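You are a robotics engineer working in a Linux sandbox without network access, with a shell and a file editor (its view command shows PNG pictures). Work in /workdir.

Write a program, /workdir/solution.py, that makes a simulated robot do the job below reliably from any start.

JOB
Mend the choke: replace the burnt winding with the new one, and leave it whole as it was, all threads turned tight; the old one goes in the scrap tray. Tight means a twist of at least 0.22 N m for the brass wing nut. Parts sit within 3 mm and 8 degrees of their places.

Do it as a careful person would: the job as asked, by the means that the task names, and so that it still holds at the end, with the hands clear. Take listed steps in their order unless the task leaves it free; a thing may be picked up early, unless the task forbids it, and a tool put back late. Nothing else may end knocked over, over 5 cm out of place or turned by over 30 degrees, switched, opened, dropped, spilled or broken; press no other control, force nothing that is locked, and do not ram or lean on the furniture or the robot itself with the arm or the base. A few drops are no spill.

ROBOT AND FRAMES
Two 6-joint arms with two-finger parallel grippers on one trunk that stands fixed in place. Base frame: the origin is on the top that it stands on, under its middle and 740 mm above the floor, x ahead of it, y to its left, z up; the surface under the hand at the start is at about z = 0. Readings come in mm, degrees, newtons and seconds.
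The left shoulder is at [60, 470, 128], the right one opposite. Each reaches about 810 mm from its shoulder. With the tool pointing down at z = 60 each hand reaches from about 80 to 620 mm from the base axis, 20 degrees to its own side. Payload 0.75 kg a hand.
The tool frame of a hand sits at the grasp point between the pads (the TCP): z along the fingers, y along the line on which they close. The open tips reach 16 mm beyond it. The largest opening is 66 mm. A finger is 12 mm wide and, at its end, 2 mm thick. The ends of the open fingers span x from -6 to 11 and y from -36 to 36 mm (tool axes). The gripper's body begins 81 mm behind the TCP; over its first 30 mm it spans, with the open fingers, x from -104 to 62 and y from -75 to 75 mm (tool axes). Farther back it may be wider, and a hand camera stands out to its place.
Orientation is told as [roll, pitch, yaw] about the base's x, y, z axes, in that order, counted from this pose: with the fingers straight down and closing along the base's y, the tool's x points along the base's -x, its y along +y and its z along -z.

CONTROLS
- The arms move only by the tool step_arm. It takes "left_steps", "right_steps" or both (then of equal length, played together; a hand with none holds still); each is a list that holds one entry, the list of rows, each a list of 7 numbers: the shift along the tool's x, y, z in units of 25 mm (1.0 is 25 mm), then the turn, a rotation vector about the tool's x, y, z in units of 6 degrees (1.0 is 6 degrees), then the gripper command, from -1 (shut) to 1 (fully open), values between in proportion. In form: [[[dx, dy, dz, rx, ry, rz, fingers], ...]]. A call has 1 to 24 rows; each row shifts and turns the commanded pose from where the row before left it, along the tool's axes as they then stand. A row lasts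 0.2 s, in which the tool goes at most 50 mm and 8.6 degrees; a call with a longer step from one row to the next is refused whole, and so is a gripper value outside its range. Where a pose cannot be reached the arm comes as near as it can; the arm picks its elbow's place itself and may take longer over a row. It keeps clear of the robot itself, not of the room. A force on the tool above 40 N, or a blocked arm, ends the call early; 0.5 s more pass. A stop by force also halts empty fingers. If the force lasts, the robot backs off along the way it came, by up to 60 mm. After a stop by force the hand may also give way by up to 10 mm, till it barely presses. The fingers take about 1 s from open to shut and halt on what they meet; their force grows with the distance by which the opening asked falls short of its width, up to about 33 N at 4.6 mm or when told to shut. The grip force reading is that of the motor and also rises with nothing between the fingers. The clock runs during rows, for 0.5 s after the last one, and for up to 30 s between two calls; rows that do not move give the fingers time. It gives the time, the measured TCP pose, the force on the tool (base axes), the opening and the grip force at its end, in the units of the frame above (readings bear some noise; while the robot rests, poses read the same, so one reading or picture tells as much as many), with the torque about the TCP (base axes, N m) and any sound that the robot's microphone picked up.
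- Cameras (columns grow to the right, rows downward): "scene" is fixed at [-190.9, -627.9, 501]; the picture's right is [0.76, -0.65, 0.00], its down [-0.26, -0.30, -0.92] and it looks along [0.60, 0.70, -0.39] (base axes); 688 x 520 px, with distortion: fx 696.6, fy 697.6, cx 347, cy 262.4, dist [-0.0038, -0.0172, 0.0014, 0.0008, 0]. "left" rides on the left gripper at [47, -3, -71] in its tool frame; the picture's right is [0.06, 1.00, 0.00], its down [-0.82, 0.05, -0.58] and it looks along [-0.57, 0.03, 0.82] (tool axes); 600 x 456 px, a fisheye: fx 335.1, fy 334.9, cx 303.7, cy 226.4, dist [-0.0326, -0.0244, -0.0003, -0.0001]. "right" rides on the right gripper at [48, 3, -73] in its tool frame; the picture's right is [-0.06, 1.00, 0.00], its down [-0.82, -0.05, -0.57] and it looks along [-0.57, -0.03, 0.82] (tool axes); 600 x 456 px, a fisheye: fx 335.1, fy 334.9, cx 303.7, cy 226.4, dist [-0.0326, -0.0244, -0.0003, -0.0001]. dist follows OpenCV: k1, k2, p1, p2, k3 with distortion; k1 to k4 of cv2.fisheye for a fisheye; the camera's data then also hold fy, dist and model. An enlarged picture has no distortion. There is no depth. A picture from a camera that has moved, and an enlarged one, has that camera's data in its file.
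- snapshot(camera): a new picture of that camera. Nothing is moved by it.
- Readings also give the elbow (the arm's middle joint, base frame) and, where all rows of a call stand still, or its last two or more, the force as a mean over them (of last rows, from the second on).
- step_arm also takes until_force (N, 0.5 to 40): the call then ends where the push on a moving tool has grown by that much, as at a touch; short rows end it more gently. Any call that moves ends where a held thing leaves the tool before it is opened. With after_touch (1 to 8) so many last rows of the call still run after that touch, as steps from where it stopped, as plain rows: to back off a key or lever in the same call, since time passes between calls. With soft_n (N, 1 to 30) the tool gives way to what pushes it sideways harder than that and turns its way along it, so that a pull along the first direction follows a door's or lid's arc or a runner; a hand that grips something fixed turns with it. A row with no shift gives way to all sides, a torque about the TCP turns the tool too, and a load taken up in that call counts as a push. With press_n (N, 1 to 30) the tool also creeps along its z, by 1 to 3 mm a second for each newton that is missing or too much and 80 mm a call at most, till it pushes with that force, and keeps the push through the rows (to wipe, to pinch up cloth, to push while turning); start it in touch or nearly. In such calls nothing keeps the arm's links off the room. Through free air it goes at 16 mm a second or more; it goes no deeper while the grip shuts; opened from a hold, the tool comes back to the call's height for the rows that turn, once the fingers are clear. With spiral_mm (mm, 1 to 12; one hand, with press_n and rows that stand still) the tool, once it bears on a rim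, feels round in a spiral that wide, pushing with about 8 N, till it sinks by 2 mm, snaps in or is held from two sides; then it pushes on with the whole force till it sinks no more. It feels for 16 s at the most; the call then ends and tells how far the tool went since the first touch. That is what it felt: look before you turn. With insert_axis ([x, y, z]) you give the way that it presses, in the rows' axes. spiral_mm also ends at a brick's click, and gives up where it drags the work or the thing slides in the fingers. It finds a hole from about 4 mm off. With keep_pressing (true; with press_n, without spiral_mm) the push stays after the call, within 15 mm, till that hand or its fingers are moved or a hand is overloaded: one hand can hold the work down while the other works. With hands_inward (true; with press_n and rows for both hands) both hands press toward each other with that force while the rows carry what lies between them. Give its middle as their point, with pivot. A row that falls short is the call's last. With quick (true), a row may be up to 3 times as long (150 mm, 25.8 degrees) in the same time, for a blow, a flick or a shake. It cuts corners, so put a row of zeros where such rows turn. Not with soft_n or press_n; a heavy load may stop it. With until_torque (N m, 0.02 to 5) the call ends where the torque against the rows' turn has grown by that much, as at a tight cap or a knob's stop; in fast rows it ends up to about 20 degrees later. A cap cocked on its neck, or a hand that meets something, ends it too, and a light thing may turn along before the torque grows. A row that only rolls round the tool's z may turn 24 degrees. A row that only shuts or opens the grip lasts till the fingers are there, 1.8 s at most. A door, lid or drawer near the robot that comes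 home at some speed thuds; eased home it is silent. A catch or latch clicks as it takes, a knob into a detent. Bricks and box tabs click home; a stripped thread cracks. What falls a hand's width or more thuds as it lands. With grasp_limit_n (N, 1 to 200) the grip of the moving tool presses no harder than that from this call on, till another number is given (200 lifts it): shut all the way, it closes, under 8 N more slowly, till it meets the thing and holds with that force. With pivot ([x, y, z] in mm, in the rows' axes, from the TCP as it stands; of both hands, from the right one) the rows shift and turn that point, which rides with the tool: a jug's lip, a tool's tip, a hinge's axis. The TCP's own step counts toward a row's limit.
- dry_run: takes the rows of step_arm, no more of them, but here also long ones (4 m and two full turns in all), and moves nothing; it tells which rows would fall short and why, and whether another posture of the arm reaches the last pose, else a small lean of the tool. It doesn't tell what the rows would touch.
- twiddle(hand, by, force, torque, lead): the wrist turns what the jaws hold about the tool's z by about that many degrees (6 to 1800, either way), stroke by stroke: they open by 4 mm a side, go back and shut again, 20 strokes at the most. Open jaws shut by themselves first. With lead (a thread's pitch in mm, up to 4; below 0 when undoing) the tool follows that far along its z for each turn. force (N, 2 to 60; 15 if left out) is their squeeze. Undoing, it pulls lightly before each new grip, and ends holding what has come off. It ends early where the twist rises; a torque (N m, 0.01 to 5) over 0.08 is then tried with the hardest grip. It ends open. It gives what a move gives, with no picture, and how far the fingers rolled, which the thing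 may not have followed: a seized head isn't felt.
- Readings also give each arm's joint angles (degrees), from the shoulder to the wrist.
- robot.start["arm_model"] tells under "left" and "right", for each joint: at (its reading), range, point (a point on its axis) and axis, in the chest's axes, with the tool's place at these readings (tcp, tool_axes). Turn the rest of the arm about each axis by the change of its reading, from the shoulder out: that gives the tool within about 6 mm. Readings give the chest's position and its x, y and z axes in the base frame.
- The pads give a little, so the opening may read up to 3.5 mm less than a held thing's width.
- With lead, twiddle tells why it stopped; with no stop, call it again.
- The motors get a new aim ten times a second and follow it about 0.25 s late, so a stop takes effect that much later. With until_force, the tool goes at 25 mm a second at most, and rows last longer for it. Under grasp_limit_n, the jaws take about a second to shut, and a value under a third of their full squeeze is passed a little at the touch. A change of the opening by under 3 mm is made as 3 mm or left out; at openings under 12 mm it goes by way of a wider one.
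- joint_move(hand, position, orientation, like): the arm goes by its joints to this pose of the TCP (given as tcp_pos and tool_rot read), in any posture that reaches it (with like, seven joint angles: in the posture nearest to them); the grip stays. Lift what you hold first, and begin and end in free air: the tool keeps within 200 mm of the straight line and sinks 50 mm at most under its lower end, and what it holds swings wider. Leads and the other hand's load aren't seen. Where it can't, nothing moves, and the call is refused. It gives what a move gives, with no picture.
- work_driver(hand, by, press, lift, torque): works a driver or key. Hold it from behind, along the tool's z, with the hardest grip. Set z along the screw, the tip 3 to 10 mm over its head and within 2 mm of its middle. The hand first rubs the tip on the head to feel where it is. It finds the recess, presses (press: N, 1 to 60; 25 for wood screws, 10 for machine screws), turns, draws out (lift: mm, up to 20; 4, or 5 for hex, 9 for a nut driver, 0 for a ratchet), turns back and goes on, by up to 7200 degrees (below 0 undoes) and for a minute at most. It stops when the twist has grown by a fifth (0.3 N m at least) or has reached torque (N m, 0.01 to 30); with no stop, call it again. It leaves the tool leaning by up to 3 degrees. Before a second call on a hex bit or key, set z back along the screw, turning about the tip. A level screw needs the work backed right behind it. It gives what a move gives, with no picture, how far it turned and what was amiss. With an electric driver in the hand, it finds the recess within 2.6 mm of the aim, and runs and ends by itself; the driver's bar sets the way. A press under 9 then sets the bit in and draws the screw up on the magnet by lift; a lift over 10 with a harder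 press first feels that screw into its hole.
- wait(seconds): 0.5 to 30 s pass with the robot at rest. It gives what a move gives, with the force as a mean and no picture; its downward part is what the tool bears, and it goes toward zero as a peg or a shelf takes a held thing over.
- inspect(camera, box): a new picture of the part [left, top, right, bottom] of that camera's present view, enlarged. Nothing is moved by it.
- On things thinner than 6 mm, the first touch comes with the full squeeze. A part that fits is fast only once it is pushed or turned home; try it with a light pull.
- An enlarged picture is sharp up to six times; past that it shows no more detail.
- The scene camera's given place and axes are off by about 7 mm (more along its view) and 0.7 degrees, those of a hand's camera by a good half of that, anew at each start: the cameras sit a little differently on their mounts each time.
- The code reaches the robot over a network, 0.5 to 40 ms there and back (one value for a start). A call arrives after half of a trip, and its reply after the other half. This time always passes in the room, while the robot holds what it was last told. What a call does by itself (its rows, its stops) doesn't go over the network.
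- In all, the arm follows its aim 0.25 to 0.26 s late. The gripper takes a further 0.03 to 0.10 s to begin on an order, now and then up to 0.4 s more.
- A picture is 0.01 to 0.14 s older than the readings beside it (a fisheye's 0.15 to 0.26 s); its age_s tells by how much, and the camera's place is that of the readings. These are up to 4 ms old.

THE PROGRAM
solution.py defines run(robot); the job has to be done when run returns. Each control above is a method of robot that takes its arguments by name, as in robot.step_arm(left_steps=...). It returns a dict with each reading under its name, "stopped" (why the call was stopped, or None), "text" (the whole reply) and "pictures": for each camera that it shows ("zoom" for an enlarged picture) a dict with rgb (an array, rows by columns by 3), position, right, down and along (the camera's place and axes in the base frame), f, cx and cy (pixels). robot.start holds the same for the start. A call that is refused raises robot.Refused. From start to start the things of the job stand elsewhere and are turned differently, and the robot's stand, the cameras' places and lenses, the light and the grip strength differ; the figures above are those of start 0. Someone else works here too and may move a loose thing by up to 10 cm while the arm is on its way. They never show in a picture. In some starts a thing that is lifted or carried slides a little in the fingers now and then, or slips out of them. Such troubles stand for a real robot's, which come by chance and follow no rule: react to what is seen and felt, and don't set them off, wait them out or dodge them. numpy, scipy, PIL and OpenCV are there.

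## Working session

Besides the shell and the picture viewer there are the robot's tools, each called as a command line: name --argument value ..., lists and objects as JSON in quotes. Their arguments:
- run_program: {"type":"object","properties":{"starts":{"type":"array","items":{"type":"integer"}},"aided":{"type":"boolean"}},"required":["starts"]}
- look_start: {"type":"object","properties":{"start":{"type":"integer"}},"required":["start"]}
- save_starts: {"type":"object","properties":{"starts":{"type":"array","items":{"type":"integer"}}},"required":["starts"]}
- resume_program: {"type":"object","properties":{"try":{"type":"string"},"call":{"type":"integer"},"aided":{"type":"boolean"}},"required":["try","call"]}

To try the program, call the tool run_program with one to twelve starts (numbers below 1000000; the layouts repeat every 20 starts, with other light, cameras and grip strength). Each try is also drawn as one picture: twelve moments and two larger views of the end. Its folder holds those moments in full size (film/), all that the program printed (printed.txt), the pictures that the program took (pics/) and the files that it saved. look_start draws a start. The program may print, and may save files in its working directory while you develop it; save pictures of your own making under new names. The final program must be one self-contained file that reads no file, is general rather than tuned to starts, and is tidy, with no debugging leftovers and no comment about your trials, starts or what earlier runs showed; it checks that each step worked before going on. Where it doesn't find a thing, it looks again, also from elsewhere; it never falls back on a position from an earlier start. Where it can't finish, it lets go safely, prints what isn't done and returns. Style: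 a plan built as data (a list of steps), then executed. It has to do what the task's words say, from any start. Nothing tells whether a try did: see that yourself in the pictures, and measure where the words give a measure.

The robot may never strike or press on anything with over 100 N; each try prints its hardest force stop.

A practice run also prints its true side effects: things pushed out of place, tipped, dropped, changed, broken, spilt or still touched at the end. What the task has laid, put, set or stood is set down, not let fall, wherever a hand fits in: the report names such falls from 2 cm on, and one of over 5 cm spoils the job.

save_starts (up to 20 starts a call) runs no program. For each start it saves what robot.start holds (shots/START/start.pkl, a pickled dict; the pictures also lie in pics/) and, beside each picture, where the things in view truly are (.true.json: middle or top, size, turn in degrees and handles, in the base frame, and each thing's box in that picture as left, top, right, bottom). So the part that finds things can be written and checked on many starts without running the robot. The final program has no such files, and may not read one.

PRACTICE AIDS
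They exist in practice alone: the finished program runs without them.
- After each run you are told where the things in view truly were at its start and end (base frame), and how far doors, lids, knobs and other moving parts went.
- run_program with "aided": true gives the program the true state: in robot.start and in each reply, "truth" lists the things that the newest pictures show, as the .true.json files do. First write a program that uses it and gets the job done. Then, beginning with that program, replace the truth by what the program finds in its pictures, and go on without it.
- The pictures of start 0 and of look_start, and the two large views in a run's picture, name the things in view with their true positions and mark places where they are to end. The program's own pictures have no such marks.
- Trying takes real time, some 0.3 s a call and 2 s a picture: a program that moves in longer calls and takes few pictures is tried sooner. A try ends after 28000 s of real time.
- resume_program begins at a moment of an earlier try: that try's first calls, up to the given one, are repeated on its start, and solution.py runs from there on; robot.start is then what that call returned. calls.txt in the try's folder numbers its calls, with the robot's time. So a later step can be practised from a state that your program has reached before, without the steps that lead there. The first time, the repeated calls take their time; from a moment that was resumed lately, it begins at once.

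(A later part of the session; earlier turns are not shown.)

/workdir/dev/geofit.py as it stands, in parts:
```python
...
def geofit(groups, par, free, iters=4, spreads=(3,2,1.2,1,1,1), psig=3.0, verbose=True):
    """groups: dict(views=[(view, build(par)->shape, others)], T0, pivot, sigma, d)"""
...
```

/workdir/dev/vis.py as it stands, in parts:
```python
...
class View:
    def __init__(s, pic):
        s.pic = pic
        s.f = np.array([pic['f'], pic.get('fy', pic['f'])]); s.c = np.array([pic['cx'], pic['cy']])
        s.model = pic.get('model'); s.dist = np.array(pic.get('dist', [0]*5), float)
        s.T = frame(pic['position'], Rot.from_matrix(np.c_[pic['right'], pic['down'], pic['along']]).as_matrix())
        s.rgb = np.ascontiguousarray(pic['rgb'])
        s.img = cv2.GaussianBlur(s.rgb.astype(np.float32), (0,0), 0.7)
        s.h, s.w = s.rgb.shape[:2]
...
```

```bash
cd /workdir
mkdir -p src; cat > src/a_geometry.py <<'EOF'
"""Mend the choke: take it apart, swap the burnt winding for the new one, put it together again.

The arms' readings are some degrees off, so every step is guided by the hand cameras: wire models of the
choke and its parts are fitted to the edges in the pictures.  Lengths are in mm, angles in degrees, and a
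pose is a 4 x 4 matrix.  A part's origin is the middle of its underside, with x along the choke.
"""
import math
from functools import lru_cache

import cv2
import numpy as np
from scipy.spatial import ConvexHull
from scipy.spatial.transform import Rotation


class Failed(Exception):
    """A step cannot be finished."""


# ---------------------------------------------------------------- poses

DOWN = np.diag([-1.0, 1.0, -1.0])       # the tool's axes with the fingers straight down
norm = np.linalg.norm


def turn(vector):
    return Rotation.from_rotvec(vector, degrees=True).as_matrix()


def pose(p=(0, 0, 0), R=None, yaw=0.0):
    T = np.eye(4)
    T[:3, :3] = turn([0, 0, yaw]) if R is None else R
    T[:3, 3] = p
    return T


def inv(T):
    return pose(-T[:3, :3].T @ T[:3, 3], T[:3, :3].T)


def apply(T, P):
    return P @ T[:3, :3].T + T[:3, 3]


def twist(d):
    return pose(d[:3], turn(d[3:]))


def rotation_vector(R):
    return Rotation.from_matrix(R).as_rotvec(degrees=True)


def gap(A, B):
    """The shift and the turn from pose B to pose A."""
    return np.r_[A[:3, 3] - B[:3, 3], rotation_vector(A[:3, :3] @ B[:3, :3].T)]


def raised(T, dz):
    return pose([0, 0, dz]) @ T


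def yaw_of(T):
    return math.degrees(math.atan2(T[1, 0], T[0, 0]))


def tilt_of(T):
    return math.degrees(math.acos(min(1.0, abs(T[2, 2]))))


def lever(r):
    """Carries a small shift and turn from one point to another that lies r from it."""
    S = np.eye(6)
    S[:3, 3:] = np.radians(np.cross(np.eye(3), r).T)
    return S


def spread(*sigma):
    return np.diag(np.square(np.array(sigma, float)))


# ---------------------------------------------------------------- wire models

def rectangle(a, b, r=0.0, at=(0, 0)):
    corners = [(1, 1), (-1, 1), (-1, -1), (1, -1)]
    return np.array([(sx * (a / 2 - r) + r * math.cos(t), sy * (b / 2 - r) + r * math.sin(t))
                     for k, (sx, sy) in enumerate(corners)
                     for t in np.radians(np.linspace(0, 90, 5 if r else 1) + 90 * k)]) + at


def circle(r, at=(0, 0)):
    t = np.radians(np.arange(0, 360, 15))
    return 1.004 * r * np.c_[np.cos(t), np.sin(t)] + at


def level(outline, z):
    return np.c_[outline, np.full(len(outline), z)]


def rim(outline, z, up=1, weight=1.0):
    """Edges drawn on a level face.  An edge is: two ends, two face normals, sharpness, weight."""
    A = level(outline, z)
    return np.c_[A, np.roll(A, 1, 0), np.tile([0, 0, up, 0, 0, up, 1, weight], (len(A), 1))]


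class Solid:
    """The convex hull of some points; with weight 0 it only hides what lies behind it."""

    def __init__(self, points, weight=1.0, colour=None):
        points = np.asarray(points, float)
        hull = ConvexHull(points)
        faces = hull.equations
        self.planes = np.unique(faces.round(5), axis=0)
        edges = []
        for i, neighbours in enumerate(hull.neighbors):
            for k, j in enumerate(neighbours):
                bend = faces[i, :3] @ faces[j, :3]
                if j > i and bend < 0.99999:
                    a, b = np.delete(hull.simplices[i], k)
                    edges.append(np.r_[points[a], points[b], faces[i, :3], faces[j, :3], bend < 0.8, weight])
        self.edges = np.array(edges)
        triangles = points[hull.simplices]
        area = norm(np.cross(triangles[:, 1] - triangles[:, 0], triangles[:, 2] - triangles[:, 0]), axis=1)
        rng = np.random.default_rng(0)
        k = rng.choice(len(area), 120, p=area / area.sum())
        self.skin = np.einsum('nk,nkd->nd', rng.dirichlet([1, 1, 1], len(k)), triangles[k])
        self.corners = points[hull.vertices]
        self.colour = colour


def prism(outline, z0, z1, weight=1.0, colour=None):
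    return Solid(np.vstack([level(outline, z0), level(outline, z1)]), weight, colour)


class Shape:
    """Convex solids and drawn edges that make up one rigid thing."""

    def __init__(self, solids, rims=()):
        self.solids = solids
        edges = np.vstack([s.edges for s in solids] + list(rims))
        self.edges = edges[edges[:, 13] > 0]
        self.planes = np.vstack([s.planes for s in solids])
        self.first = np.cumsum([0] + [len(s.planes) for s in solids])[:-1]
        self.points = np.vstack([np.vstack([s.corners, s.skin]) for s in solids])
        low, high = self.points.min(0), self.points.max(0)
        self.middle, self.radius = (low + high) / 2, norm(high - low) / 2

    def hides(self, eye, P, grow=0.0):
        """Which of the points P cannot be seen from the eye."""
        d0 = self.planes[:, :3] @ eye + self.planes[:, 3] - grow
        d1 = P @ self.planes[:, :3].T + self.planes[:, 3] - grow
        t = d0 / (d0 - d1 + 1e-12)
        enter = np.where(d0 > 0, np.where(d1 < 0, t, 9.0), 0.0)
        leave = np.where((d0 <= 0) & (d1 > 0), t, 1.0)
        return (np.maximum.reduceat(enter, self.first, 1) < np.minimum.reduceat(leave, self.first, 1)).any(1)

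    def distance(self, P):
        """A lower bound on the distance to the nearest of the points P."""
        return np.maximum.reduceat(P @ self.planes[:, :3].T + self.planes[:, 3], self.first, 1).min()


EOF
cat > src/b_shapes.py <<'EOF'
STUD_X, STUD_TOP, LEG_X, LEG_TOP = 86.0, 127.0, 52.0, 74.0
WINDING_Z, BAR_Z, BUSH_Z, NUT_Z = 26.0, 96.0, 105.0, 114.0


def winding_solids(colours, x=0.0, z=0.0):
    flange, at = rectangle(46, 48, 3, (x, 0)), (x, 0)
    return [prism(flange, z, z + 2.3, 1, colours[0]), prism(flange, z + 43.7, z + 46, 1, colours[0]),
            prism(rectangle(43, 45, 8, at), z + 2, z + 44, 0, colours[1]),
            prism(rectangle(43.9, 45.9, 8.4, at), z + 16.5, z + 29.6, 1, colours[2])]


def winding_shape(colours):
    hole = rectangle(23, 25)
    return Shape(winding_solids(colours), [rim(hole, 46), rim(hole, 0, -1)])


def core_shape():
    solids = [prism(rectangle(203.4, 83), 0, 3.8), prism(rectangle(150, 47.2), 23.8, 26),
              prism(rectangle(150, 30), 3, 24, 0), prism(rectangle(22, 24), 26, LEG_TOP - 2, 0)]
    for side in (-1, 1):
        solids += winding_solids(('white', 'red', 'yellow'), side * LEG_X, WINDING_Z)
        at = (side * STUD_X, 0)
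        solids.append(prism(circle(2.9, at), 3, STUD_TOP - 1.5))
        solids.append(Solid(np.vstack([level(circle(2.9, at), STUD_TOP - 1.5), level(circle(2, at), STUD_TOP)])))
    return Shape(solids)


def nut_shape():
    wing = [(6.8, 2.9), (12.6, 4.9), (16.7, 10.9), (16.7, 16.5), (14.5, 19.4), (10, 18.4), (4.9, 8.4)]
    wings = [Solid([(side * x, y, z) for x, z in wing for y in (-1.5, 1.5)], 1, 'brass') for side in (-1, 1)]
    return Shape([prism(circle(7), 0, 9, 1, 'brass')] + wings)


CORE = core_shape()
NUT = nut_shape()
BUSH = Shape([prism(circle(7.9), 0, 9, 1, 'white')])
BAR = Shape([prism(rectangle(192, 20, 3), 0, 9, 1, 'steel')])
YOKE = Shape([prism(rectangle(126, 24), 0, 22, 1, 'steel')])
NEW_WINDING = winding_shape(('white', 'red', 'yellow'))
BURNT_WINDING = winding_shape(('dark', 'dark', 'dark'))
TRAY = Shape([prism(rectangle(170, 120, 10), 0, 32, 1, 'red')], [rim(rectangle(164, 114, 7), 32)])


@lru_cache(None)
def gripper_shape(opening):
    """The fingers and the body in the tool's frame; the fingers' outline makes its edges."""
    solids, outline = [], []
    for side in (-1, 1):
        def at(x, y, z):
            return [x, side * (y + opening / 2), z]
        near, far, back = at(8.4, -0.1, 16), at(-1.65, -0.1, 16), at(8.4, 1.5, 16)
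        shoulder, heel = at(17, 20.6, -27), at(-23.6, 6.1, -45)
        solids.append(Solid([near, far, back, at(-1.65, 1.5, 16), at(17, 4.3, -27), shoulder, heel,
                             at(-23.6, 25, -45), at(-26, 7, -56), at(19, 30, -56), at(19, 7, -56)], 0))
        knuckle = [(17, -30), (22, -35), (24.5, -41), (24, -48), (21, -80), (-21, -80), (-21, -50)]
        solids.append(Solid([at(x, y, z) for x, z in knuckle for y in (5.2, 29)], 0))
        outline += [a + b + [1, 0, -1, 1, 0, -1, 1, 1]
                    for a, b in ((near, far), (near, back), (back, shoulder), (far, heel))]
    solids.append(prism(rectangle(55, 150, at=(-5, 0)), -110, -81, 0))
    return Shape(solids, [np.array(outline, float)])


HOUSING = Shape([prism(rectangle(166, 70, at=(-21, 0)), -120, -81, 0),
                 prism(rectangle(44, 44, at=(52, 0)), -100, -62, 0)])


EOF
cat > src/c_vision.py <<'EOF'
# ---------------------------------------------------------------- pictures

class View:
    """One picture with its lens."""

    def __init__(self, picture):
        self.f = np.array([picture['f'], picture.get('fy', picture['f'])])
        self.c = np.array([picture['cx'], picture['cy']])
        self.bend = picture['dist'] if picture.get('model') == 'fisheye' else None
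        axes = np.c_[picture['right'], picture['down'], picture['along']]
        self.told = pose(picture['position'], Rotation.from_matrix(axes).as_matrix())
        self.image = cv2.GaussianBlur(picture['rgb'].astype(np.float32), (0, 0), 0.7)
        self.size = np.array(self.image.shape[1::-1])
        self.maps = None

    def stretch(self, angle):
        k, a = self.bend, angle * angle
        return 1 + a * (k[0] + a * (k[1] + a * (k[2] + a * k[3])))

    def project(self, P):
        if self.bend is None:
            return P[..., :2] / np.maximum(P[..., 2:], 1.0) * self.f + self.c
        r = np.hypot(P[..., 0], P[..., 1]) + 1e-9
        angle = np.minimum(np.arctan2(r, P[..., 2]), 1.3)
        return P[..., :2] * (angle * self.stretch(angle) / r)[..., None] * self.f + self.c

    def inside(self, U):
        ok = ((U > 4) & (U < self.size - 5)).all(-1)
        return ok if self.bend is None else ok & (norm((U - self.c) / self.f, axis=-1) < 0.93)

    def sample(self, U):
        return cv2.remap(self.image, U.astype(np.float32), None, cv2.INTER_LINEAR, borderMode=cv2.BORDER_REPLICATE)

    def edge_maps(self):
        """How strong the edges of each of eight directions are near each pixel, from coarse to fine."""
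        if self.maps is None:
            image = cv2.GaussianBlur(self.image, (0, 0), 1.0)
            grey = image.mean(2, keepdims=True)
            image = np.concatenate([grey, 1.4 * (image - grey)], 2)
            gx, gy = cv2.Sobel(image, cv2.CV_32F, 1, 0) / 8, cv2.Sobel(image, cv2.CV_32F, 0, 1) / 8
            xx, xy, yy = (gx * gx).sum(2), (gx * gy).sum(2), (gy * gy).sum(2)
            power, angle = (xx + yy) / (grey[..., 0] + 40) ** 2, np.arctan2(2 * xy, xx - yy)
            layers = [power / (power + FAINT ** 2) * np.maximum(0, np.cos(angle - k * math.pi / 4)) ** 2
                      for k in range(8)]
            self.maps = [np.stack([cv2.GaussianBlur(cv2.dilate(m, np.ones((r, r))), (0, 0), r / 2) for m in layers])
                         for r in (9, 5, 3)]
        return self.maps

    def edges_across(self, U, along, reach):
        """The edges met on a line across each piece: the line's direction, their offsets and strengths."""
        across = np.c_[-along[:, 1], along[:, 0]] / (norm(along, axis=1)[:, None] + 1e-9)
        steps = np.arange(-reach - 2, reach + 3.0)
        grid = (U[:, None, None] + along[:, None, None] * np.linspace(-0.8, 0.8, 5)[:, None, None]
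                + across[:, None, None] * steps[:, None])
        profile = self.sample(grid.reshape(len(U), -1, 2)).reshape(len(U), 5, -1, 3).mean(1)
        slope = (profile[:, 2:] - profile[:, :-2]) / 2
        grey = slope.mean(2, keepdims=True)
        g = np.sqrt(grey[..., 0] ** 2 + 2 * ((slope - grey) ** 2).sum(2))
        a, b, c = g[:, :-2], g[:, 1:-1], g[:, 2:]
        power = (b / (profile[:, 2:-2].mean(2) + 40)) ** 2
        strength = np.where((b >= a) & (b > c), power / (power + FAINT ** 2), 0)
        return across, steps[2:-2] + (strength > 0) * 0.5 * (a - c) / np.minimum(a - 2 * b + c, -1e-6), strength


FAINT = 0.03        # the relative contrast of an edge that counts half


class Fit:
    """Where a shape was seen: its pose, the offset from the guess, the share of its edges that were
    found, the amount of edge in view and the information matrix of the offset."""

    def __init__(self, T, offset, score=0.0, amount=0.0, information=np.zeros((6, 6))):
        self.T, self.offset, self.score, self.amount, self.information = T, offset, score, amount, information


class Sight:
    """Pictures from one place of a camera, the wide one first.  `blinds` lists what may hide a shape,
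    as (shape, pose, margin)."""

    def __init__(self, view, camera):
        self.views, self.camera = [view], camera

    def pixels(self, view, P):
        return view.project(apply(inv(self.camera), P))

    def visible(self, shape, T, P, blinds):
        eye = apply(inv(T), self.camera[:3, 3])
        P = P + (eye - P) * (0.8 / norm(eye - P, axis=1))[:, None]
        ok = ~shape.hides(eye, P, -0.05)
        for other, at, margin in blinds:
            M = inv(at) @ T
            ok[ok] = ~other.hides(apply(M, eye), apply(M, P[ok]), margin)
        return ok

    def pieces(self, view, shape, T, blinds, length=10.0):
        """The visible edges cut into pieces of so many pixels: their middles, half lengths and weights."""
        eye, E = apply(inv(T), self.camera[:3, 3]), shape.edges
        one, two = [((eye - E[:, :3]) * E[:, k:k + 3]).sum(1) > 0 for k in (6, 9)]
        E = E[(one != two) | (one & (E[:, 12] > 0))]
        A, run = E[:, :3], E[:, 3:6] - E[:, :3]
        ray = A + run / 2 - eye
        seen = norm(np.cross(run, ray), axis=1) / (ray * ray).sum(1) * view.f[0]
        count = np.clip(np.round(seen / length), 1, 120).astype(int)
        i = np.repeat(np.arange(len(E)), count)
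        k = np.arange(len(i)) - np.repeat(np.cumsum(count) - count, count)
        H = run[i] / count[i, None] / 2
        P, W = A[i] + H * (2 * k[:, None] + 1), E[i, 13] * np.minimum(1, (seen / count)[i] / length)
        ok = view.inside(self.pixels(view, apply(T, P))) & (W > 0.03)
        ok[ok] = self.visible(shape, T, P[ok], blinds)
        return P[ok], H[ok], W[ok]

    def search(self, view, shape, guess, pivot, doubt, blinds, seed=0):
        """The likely offset (about the pivot, of covariance `doubt`) at which most edges agree."""
        P, H, W = self.pieces(view, shape, guess, blinds, 12.0)
        if len(P) < 4:
            return np.zeros(6)
        rng = np.random.default_rng(seed)
        if len(P) > 200:
            k = rng.choice(len(P), 200, replace=False, p=W / W.sum())
            P, H, W = P[k], H[k], np.ones(200)
        along = self.pixels(view, apply(guess, P + H)) - self.pixels(view, apply(guess, P))
        direction = np.round(np.arctan2(along[:, 0], -along[:, 1]) / np.pi * 8).astype(int) % 8
        Q, M, root = apply(inv(pivot) @ guess, P), inv(self.camera) @ pivot, np.linalg.cholesky(doubt)
        Z = np.vstack([np.zeros(6), rng.normal(size=(2500, 6)) * 1.2])
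        for scale, step in ((0, 0.3), (0, 0.15), (1, 0.1), (1, 0.05), (2, 0.03), (2, 0)):
            D = Z @ root.T
            U = view.project(Q @ (M[:3, :3] @ turn(D[:, 3:])).transpose(0, 2, 1) + apply(M, D[:, :3])[:, None])
            U = U.round().astype(int).clip(0, view.size - 1)
            score = view.edge_maps()[scale][direction, U[..., 1], U[..., 0]] @ W / W.sum() - 0.004 * (Z * Z).sum(1)
            best = Z[np.argsort(-score)[:30]]
            Z = np.vstack([best, np.repeat(best, 20, 0) + rng.normal(size=(600, 6)) * step])
        return root @ best[0]

    def refine(self, views, shape, guess, pivot, doubt, blinds, offset=np.zeros(6), widths=(4, 2.5, 1.5, 1)):
        """Draws the shape's edges onto the pictures' edges, looking ever nearer to them."""
        M, prior = inv(pivot) @ guess, np.linalg.inv(doubt)
        for width in widths:
            T, found = pivot @ twist(offset) @ M, []
            nudged = [pivot @ twist(offset + e) @ M for e in np.eye(6) * 0.01]
            for view in views:
                P, H, W = self.pieces(view, shape, T, blinds)
                if len(P) > 2:
                    U = self.pixels(view, apply(T, P))
                    along = self.pixels(view, apply(T, P + H)) - U
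                    across, at, strength = view.edges_across(U, along, int(2.5 * width + 2))
                    J = [((self.pixels(view, apply(N, P)) - U) * across).sum(1) / 0.01 for N in nudged]
                    found.append((np.array(J).T, at, strength, W))
            if not found:
                return Fit(guess, np.zeros(6))
            J, at, strength, W = map(np.concatenate, zip(*found))
            step = np.zeros(6)
            for _ in range(5):
                belief = strength * np.exp(-0.5 * ((at - (J @ step)[:, None]) / width) ** 2)
                total = belief.sum(1)
                weighted = J.T * (W * total / (total + 0.15) / width ** 2)
                information = weighted @ J
                step = np.linalg.solve(information + prior,
                                       weighted @ ((belief * at).sum(1) / (total + 1e-9)) - prior @ offset)
            offset = offset + step
        score = W @ (strength * np.exp(-0.5 * ((at - (J @ step)[:, None]) / 1.3) ** 2)).max(1) / W.sum()
        return Fit(pivot @ twist(offset) @ M, offset, score, W.sum(), information)

    def fit(self, shape, guess, pivot, doubt, blinds=(), searches=1):
        """The best of the fits that start from the guess itself and from some searches round it."""
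        fits = []
        for k in range(searches + 1):
            start = self.search(self.views[0], shape, guess, pivot, doubt, blinds, k) if k else np.zeros(6)
            fit = self.refine(self.views[:1], shape, guess, pivot, doubt, blinds, start)
            if len(self.views) > 1:
                fit = self.refine(self.views, shape, guess, pivot, doubt, blinds, fit.offset, (4, 2.5, 1.5, 1.2))
            fits.append(fit)
        return max(fits, key=lambda f: f.score - 0.002 * f.offset @ np.linalg.solve(doubt, f.offset))


EOF
cat > src/d_arm.py <<'EOF'
# ---------------------------------------------------------------- the arms

JOINTS = [0, 1, 3, 4, 5, 6]             # the third of the seven readings belongs to no joint
ROW = np.array([25, 25, 25, 6, 6, 6.0])
OPEN = 66.0


class Chain:
    """An arm's kinematics as its motors tell them."""

    def __init__(self, model, chest):
        self.zero = np.array(model['at'])[JOINTS]
        self.points = np.array(model['point'])[JOINTS] + chest
        self.axes = np.array(model['axis'])[JOINTS]
        self.axes /= norm(self.axes, axis=1)[:, None]
        self.tool = pose(np.array(model['tcp']) + chest, Rotation.from_matrix(np.array(model['tool_axes']).T).as_matrix())
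        self.low, self.high = np.array(model['range'])[JOINTS].T + [[2], [-2]]
        self.low[2] = 11.0              # keep the elbow bent

    def forward(self, q):
        """The tool's pose and its Jacobian."""
        R, t, axes, points = np.eye(3), np.zeros(3), [], []
        for step, axis, point in zip(turn(self.axes * (q - self.zero)[:, None]), self.axes, self.points):
            axes.append(R @ axis)
            points.append(R @ point + t)
            R, t = R @ step, t + R @ (point - step @ point)
        T = pose(t, R) @ self.tool
        return T, np.vstack([np.radians(np.cross(axes, T[:3, 3] - np.array(points)).T), np.array(axes).T])

    def inverse(self, T, q):
        """The joint angles near q that put the tool at T, or None."""
        for _ in range(40):
            now, J = self.forward(q)
            step = np.linalg.solve(J, gap(T, now))
            q = q + step * min(1.0, 25 / (abs(step).max() + 1e-9))
            q[2] = max(q[2], 4.0)
            if abs(step).max() < 1e-3:
                q[5] = (q[5] + 180) % 360 - 180
                return q if (q >= self.low).all() and (q <= self.high).all() else None
        return None


class Errors:
    """A Kalman filter on how both tools truly stand against the readings.  Its state: the shift of the
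    robot against the choke, and for each arm its joints' offsets, its foot's shift and its tool's shift."""

    HUB = pose([300, 0, 100])

    def __init__(self):
        arm = [1.2, 1.2, 1.0, 3.0, 2.5, 3.0] + [3, 3, 5, 1.2, 0.8, 0.4] + [0.3, 0.3, 0.3, 0.2, 0.2, 0.2]
        self.x, self.P = np.zeros(42), spread(10, 10, 1, 0.1, 0.1, 3, *arm, *arm)

    def terms(self, arm):
        joints, foot, tool = self.x[6 + 18 * arm:24 + 18 * arm].reshape(3, 6)
        return self.HUB @ twist(self.x[:6] + foot) @ inv(self.HUB), joints, twist(tool)

    def sensitivity(self, arm, T, J):
        H, S = np.zeros((6, 42)), lever(T[:3, 3] - self.HUB[:3, 3])
        H[:, :6] = S
        H[:, 6 + 18 * arm:24 + 18 * arm] = np.hstack([J, S, np.kron(np.eye(2), T[:3, :3])])
        return H

    def loosen(self, arm, T, mm, degrees):
        S, foot = lever(self.HUB[:3, 3] - T[:3, 3]), slice(12 + 18 * arm, 18 + 18 * arm)
        self.P[foot, foot] += S @ spread(mm, mm, 1.5 * mm, degrees, degrees, degrees) @ S.T

    def update(self, H, miss, noise):
        gain = self.P @ H.T @ np.linalg.inv(H @ self.P @ H.T + noise)
        self.x, self.P = self.x + gain @ miss, self.P - gain @ H @ self.P


class Hand:
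    """One arm.  Each joint stands still until its command leads it by more than a friction band, and it
    sags: so a move leads the joints by that band and ends with the command back in the band's middle."""

    SAG = np.array([0, 0.098, 0.02, 0, 0, 0])           # degrees for each mm that a degree lifts the tool
    SAG_PER_KG = np.array([0, 0.25, 0.1, 0.1, 0.1, 0])

    def __init__(self, robot, name, errors):
        self.robot, self.name, self.errors = robot, name, errors
        self.index, self.side = (0, 1) if name == 'left' else (1, -1)
        self.chain = Chain(robot.start['arm_model'][name], np.array(robot.start['chest position']))
        self.band = np.array([0.12, 1.05, 0.37, 0.16, 0.19, 0.14])
        self.bias = np.zeros(6)
        self.unsure = np.tile(spread(0.2, 0.08), (6, 1, 1))
        self.load, self.grip, self.part, self.mount, self.seen_from = 0.0, 1.0, None, None, None
        self.read(robot.start)
        self.command = self.chain.forward(self.q + self.slack(self.q))[0]

    def read(self, reply):
        name = self.name
        self.told = pose(reply[name + '_tcp_pos'],
                         Rotation.from_euler('xyz', reply[name + '_tool_rot'], degrees=True).as_matrix() @ DOWN)
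        q = np.array(reply[name + '_joint angles'])[JOINTS]
        T, J = self.chain.forward(q)
        w = np.array([10, 10, 10, 20, 20, 20.0])
        self.q = q + np.linalg.lstsq(np.vstack([J * w[:, None], 25 * np.eye(6)]),
                                     np.r_[w * gap(self.told, T), np.zeros(6)], rcond=None)[0]
        self.opening = reply[name + '_gripper_width']
        self.torque = np.array(reply[name + '_wrist_torque'])
        self.reply = reply

    def tool(self, q=None):
        """Where the tool truly is."""
        foot, joints, tool = self.errors.terms(self.index)
        return foot @ self.chain.forward((self.q if q is None else q) + joints)[0] @ tool

    def solve(self, T, near=None):
        """The readings at which the tool truly is at T, or None."""
        foot, joints, tool = self.errors.terms(self.index)
        q = self.chain.inverse(inv(foot) @ T @ inv(tool), (self.q if near is None else near) + joints)
        if q is None or (q - joints < self.chain.low).any() or (q - joints > self.chain.high).any():
            return None
        return q - joints

    def slack(self, q):
        """By how much the command has to differ from q for the joints to rest there without strain."""
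        return self.bias + (self.SAG + self.load * self.SAG_PER_KG) * self.chain.forward(q)[1][2]

    def send(self, rows, **options):
        """Plays the rows; tells why they were stopped, or None."""
        for i in range(0, len(rows), 24):
            part = [[float(v) for v in row] for row in rows[i:i + 24]]
            self.read(self.robot.step_arm(**{self.name + '_steps': [part]}, **options))
            if self.reply['stopped']:
                self.command = self.told
                self.unsure[:, 0, 0] += 0.3 ** 2
                return self.reply['stopped']
            for row in part:
                self.command = self.command @ twist(row[:6] * ROW)
        return None

    def rows(self, commands):
        """The rows that take the command through these joint angles."""
        rows, last = [], self.command
        for q in commands:
            goal = self.chain.forward(q)[0]
            step = inv(last) @ goal
            count = math.ceil(max(norm(step[:3, 3]) / 48, norm(rotation_vector(step[:3, :3])) / 8.4, 0.1))
            for left in range(count, 0, -1):
                step = inv(last) @ goal
                d = np.r_[step[:3, 3], rotation_vector(step[:3, :3])] / left
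                rows.append([*(d / ROW), self.grip])
                last = last @ twist(d)
        return rows

    def line(self, start, goal, speed):
        """Joint angles along the straight line between two postures, with a gentle start and end."""
        A, B = self.chain.forward(start)[0], self.chain.forward(goal)[0]
        effort = max(norm(gap(A, B)[:3]) / speed, abs(goal - start)[[0, 3, 5]].max() / 6.5)
        pace = np.r_[0.3, 0.7, np.ones(math.ceil(effort - 2)), 0.6, 0.3, 0.1] if effort > 2 else np.ones(math.ceil(effort * 1.5 + 1e-9))
        path = []
        for f in np.cumsum(pace)[:-1] / pace.sum():
            q = start + f * (goal - start)
            R = self.chain.forward(q)[0][:3, :3]
            axis = A[:3, 2] + f * (B[:3, 2] - A[:3, 2])
            R = turn(np.degrees(np.cross(R[:, 2], axis / norm(axis)))) @ R
            exact = self.chain.inverse(pose(A[:3, 3] + f * (B[:3, 3] - A[:3, 3]), R), q)
            path.append(q if exact is None else exact)
        return path + [goal]

    def drive(self, goals, speed=25.0, free=True):
        """Goes straight from posture to posture.  In free air it learns the bands from where it stops."""
        start, path = self.q, [self.q]
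        for goal in goals:
            path += self.line(path[-1], goal, speed)
        goal, way, commands = path[-1], np.zeros(6), []
        for before, q in zip(path, path[1:]):
            way = np.where(abs(q - before) > 0.004, np.sign(q - before), way)
            way[abs(np.array(path) - start).max(0) < 0.035] = 0
            commands.append(q + self.slack(q) + way * self.band)
        stopped = self.send(self.rows(commands + [commands[-1]] * 2 + [goal + self.slack(goal)]))
        if free and not stopped:
            self.learn(start, goal, way)
        return stopped

    def learn(self, start, goal, way):
        travel = norm(gap(self.chain.forward(goal)[0], self.chain.forward(start)[0])[:3])
        for j in np.flatnonzero(way):
            P, h = self.unsure[j], np.array([1, way[j]])
            P += spread(0.03 + min(0.2, 0.002 * travel), 0.01)
            short = goal[j] - self.q[j]
            if (self.q[j] - start[j]) * way[j] < 0.02:
                short += 0.5 * way[j] * min(abs(short), 0.2 * self.band[j] + 0.03)
            gain = P @ h / (h @ P @ h + (0.06 + min(0.25, 0.004 * travel)) ** 2)
            self.bias[j] += gain[0] * np.clip(short, -1.5, 1.5)
            self.band[j] = max(0.05, self.band[j] + gain[1] * np.clip(short, -0.5, 0.5))
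            P -= np.outer(gain, h @ P)

    def settle(self, T, tolerance=0.4, speed=12.0, free=True, tries=6):
        """Goes to T in a straight line and corrects till the readings agree; tells whether they do."""
        goal = self.solve(T)
        if goal is None:
            raise Failed(f'the {self.name} hand cannot reach {T[:3, 3].round()}')
        for attempt in range(tries + 1):
            miss = gap(self.tool(), T)
            if norm(miss[:2]) < tolerance and abs(miss[2]) < 2.5 * tolerance and norm(miss[3:]) < 0.2 + 0.5 * tolerance:
                return True
            if attempt == tries or self.drive([goal], speed, free):
                return False

    def fingers(self, opening):
        self.grip = opening / OPEN * 2 - 1
        self.send([[0] * 6 + [self.grip]] * 2)

    def roll(self, by, pace=22.5, **options):
        """Turns the last joint alone."""
        count = math.ceil(abs(by) / pace)
        return self.send([[0, 0, 0, 0, 0, by / count / 6, self.grip]] * count, **options)

    def look(self):
        view = View(self.robot.snapshot(camera=self.name)['pictures'][self.name])
        if self.mount is None:
            self.mount = inv(self.told) @ view.told
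        return Sight(view, self.tool() @ self.mount)

    def zoom(self, sight, point, size):
        """Adds an enlarged picture of what lies within size / 2 of the point."""
        wide = sight.views[0]
        side = int(np.clip(size / norm(point - sight.camera[:3, 3]) * wide.f[0], 100, 330))
        corner = np.clip(sight.pixels(wide, point) - side / 2, 0, wide.size - side).astype(int).tolist()
        reply = self.robot.inspect(camera=self.name, box=corner + [corner[0] + side, corner[1] + side])
        sight.views.append(View(reply['pictures']['zoom']))

    def blind(self):
        return gripper_shape(round(self.opening)), self.tool(), 1.2

    def find_mount(self):
        """Finds how the camera truly sits, from the outline of the open fingers."""
        sight, tool = self.look(), self.tool()
        self.zoom(sight, tool[:3, 3], 80)
        outline = gripper_shape(self.opening)
        bare = Shape([prism(rectangle(1, 1), 900, 901, 0)], [outline.edges])
        fit = sight.fit(bare, tool, pose(sight.camera[:3, 3]), spread(4, 4, 4, 0.3, 0.3, 0.3), searches=3)
        self.mount = inv(fit.T) @ sight.camera
        return fit.score


EOF
cat > build.sh <<'EOF'
#!/bin/bash
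cd /workdir; cat src/*.py > lib.py
if [ -n "$1" ]; then cat lib.py dev/hooks.py "$@" > solution.py; else cp lib.py solution.py; fi
python3 -m py_compile solution.py
EOF
chmod +x build.sh
cat > dev/hooks.py <<'EOF'

# ======== dev hooks
import time, pickle
np.set_printoptions(precision=2, suppress=True, linewidth=200)
LOG = open('log.txt', 'w')
def log(*a):
    print(*a, file=LOG, flush=True)
def overlay(sight, items, blinds=(), name=None):
    ims = []
    for v in sight.views:
        im = v.image.clip(0,255).astype(np.uint8).copy()
        for k, (sh, T) in enumerate(items):
            P, H, W = sight.pieces(v, sh, T, list(blinds)+[(s,t,0) for s,t in items if t is not T])
            for a, b in zip(sight.pixels(v, apply(T, P-H*.4)), sight.pixels(v, apply(T, P+H*.4))):
                cv2.line(im, tuple((a*16).astype(int)), tuple((b*16).astype(int)), [(0,255,0),(0,255,255),(255,0,255)][min(k,2)], 1, cv2.LINE_AA, 4)
        ims.append(cv2.copyMakeBorder(im, 0, 600-im.shape[0], 0, 0, 0))
    im = np.hstack(ims)
    if name: cv2.imwrite(name, im[...,::-1])
    return im
_drive = Hand.drive
def drive(self, goals, speed=25.0, free=True):
    q0 = self.q
    r = _drive(self, goals, speed, free)
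    g = lambda a,b: gap(self.chain.forward(a)[0], self.chain.forward(b)[0])
    log('   drive', self.name[0], 't=%.0f'%self.reply['t'], 'mv', g(goals[-1],q0)[:3].round(1), 'miss', g(self.q,goals[-1]), 'dq', self.q-goals[-1], 'bias', self.bias, 'band', self.band, 'F', self.reply[self.name+'_force'], r or '')
    return r
Hand.drive = drive
EOF
cat > dev/t1.py <<'EOF'
def run(robot):
    C=np.array([t for t in robot.start['truth'] if t['name']=='choke core'][0]['centre'])*[1,1,0]
    W=pose(C,yaw=-90)
    E=Errors(); L=Hand(robot,'left',E); R=Hand(robot,'right',E)
    R.drive([R.solve(pose([260,-330,240],DOWN))])
    h=L
    log('mount',h.find_mount(),h.mount[:3,3])
    fixed=[(BAR,W@pose([0,0,BAR_Z]),0),(YOKE,W@pose([0,0,LEG_TOP]),0),(BURNT_WINDING,W@pose([0,0,26]),0)]+[(s,W@pose([x,0,z]),0) for x in(-86,86) for s,z in((BUSH,BUSH_Z),(NUT,NUT_Z))]
    def locate(sight,n=1):
        T=h.tool(); E.loosen(h.index,T,.3,.06); H=E.sensitivity(h.index,T,h.chain.forward(h.q)[1])
        f=sight.fit(CORE,W,pose(T[:3,3]),H@E.P@H.T+spread(.5,.5,.5,.2,.2,.2),fixed+[h.blind()],n)
        true=W@inv(f.T)@T
        E.update(H,gap(true,T),np.linalg.inv(f.information+np.eye(6)*1e-4)+spread(.1,.1,.1,.08,.08,.08))
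        sight.camera=h.tool()@h.mount
        log('locate',round(f.score,2),round(f.amount),gap(true,T),'rest',gap(true,h.tool()))
    for p,yaw in (([-40,60,200],0),([-20,-10,190],-40),([0,86,185],0)):
        h.drive([h.solve(pose(C+p,turn([0,0,yaw])@DOWN))]); locate(h.look(),3)
    nut=W@pose([-86,0,NUT_Z]); del fixed[4]
    G=pose([0,0,19],turn([0,0,90])@DOWN)
    def see(nut,name):
        s=h.look(); h.zoom(s,nut[:3,3]+[0,0,5],55); locate(s)
        f=s.fit(NUT,nut,pose(nut[:3,3]),spread(.5,.5,1.5,1,1,6),fixed+[h.blind(),(CORE,W,0)])
        log('nut',round(f.score,2),(inv(W)@f.T)[:3,3],round(yaw_of(f.T),1),round(tilt_of(f.T),1),'in tool',gap(inv(h.tool())@f.T,inv(G)),h.opening)
        overlay(s,[(CORE,W),(NUT,f.T)],[h.blind()]+fixed,name); return f.T
    h.settle(raised(nut@G,28)); nut=see(nut,'o0.png')
    h.fingers(46)
    G0=pose(nut[:3,3],yaw=yaw_of(nut))@G
    h.settle(raised(G0,28)); h.settle(G0); nut=see(nut,'o1.png')
    h.settle(pose(nut[:3,3],yaw=yaw_of(nut))@G)
    h.fingers(0); log('shut',h.opening,h.reply['left_grasp_force']); nut=see(nut,'o2.png')
    for i in range(6):
        r=h.roll(3); log('roll',r,h.q[5],h.torque,h.opening)
    nut=see(nut@pose(yaw=-15),'o3.png')
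    for i in range(6):
        r=h.roll(-4); log('roll',r,h.q[5],h.torque,h.opening)
    nut=see(h.tool()@inv(G),'o4.png')
EOF
./build.sh dev/t1.py
```

```text
(no output)
```

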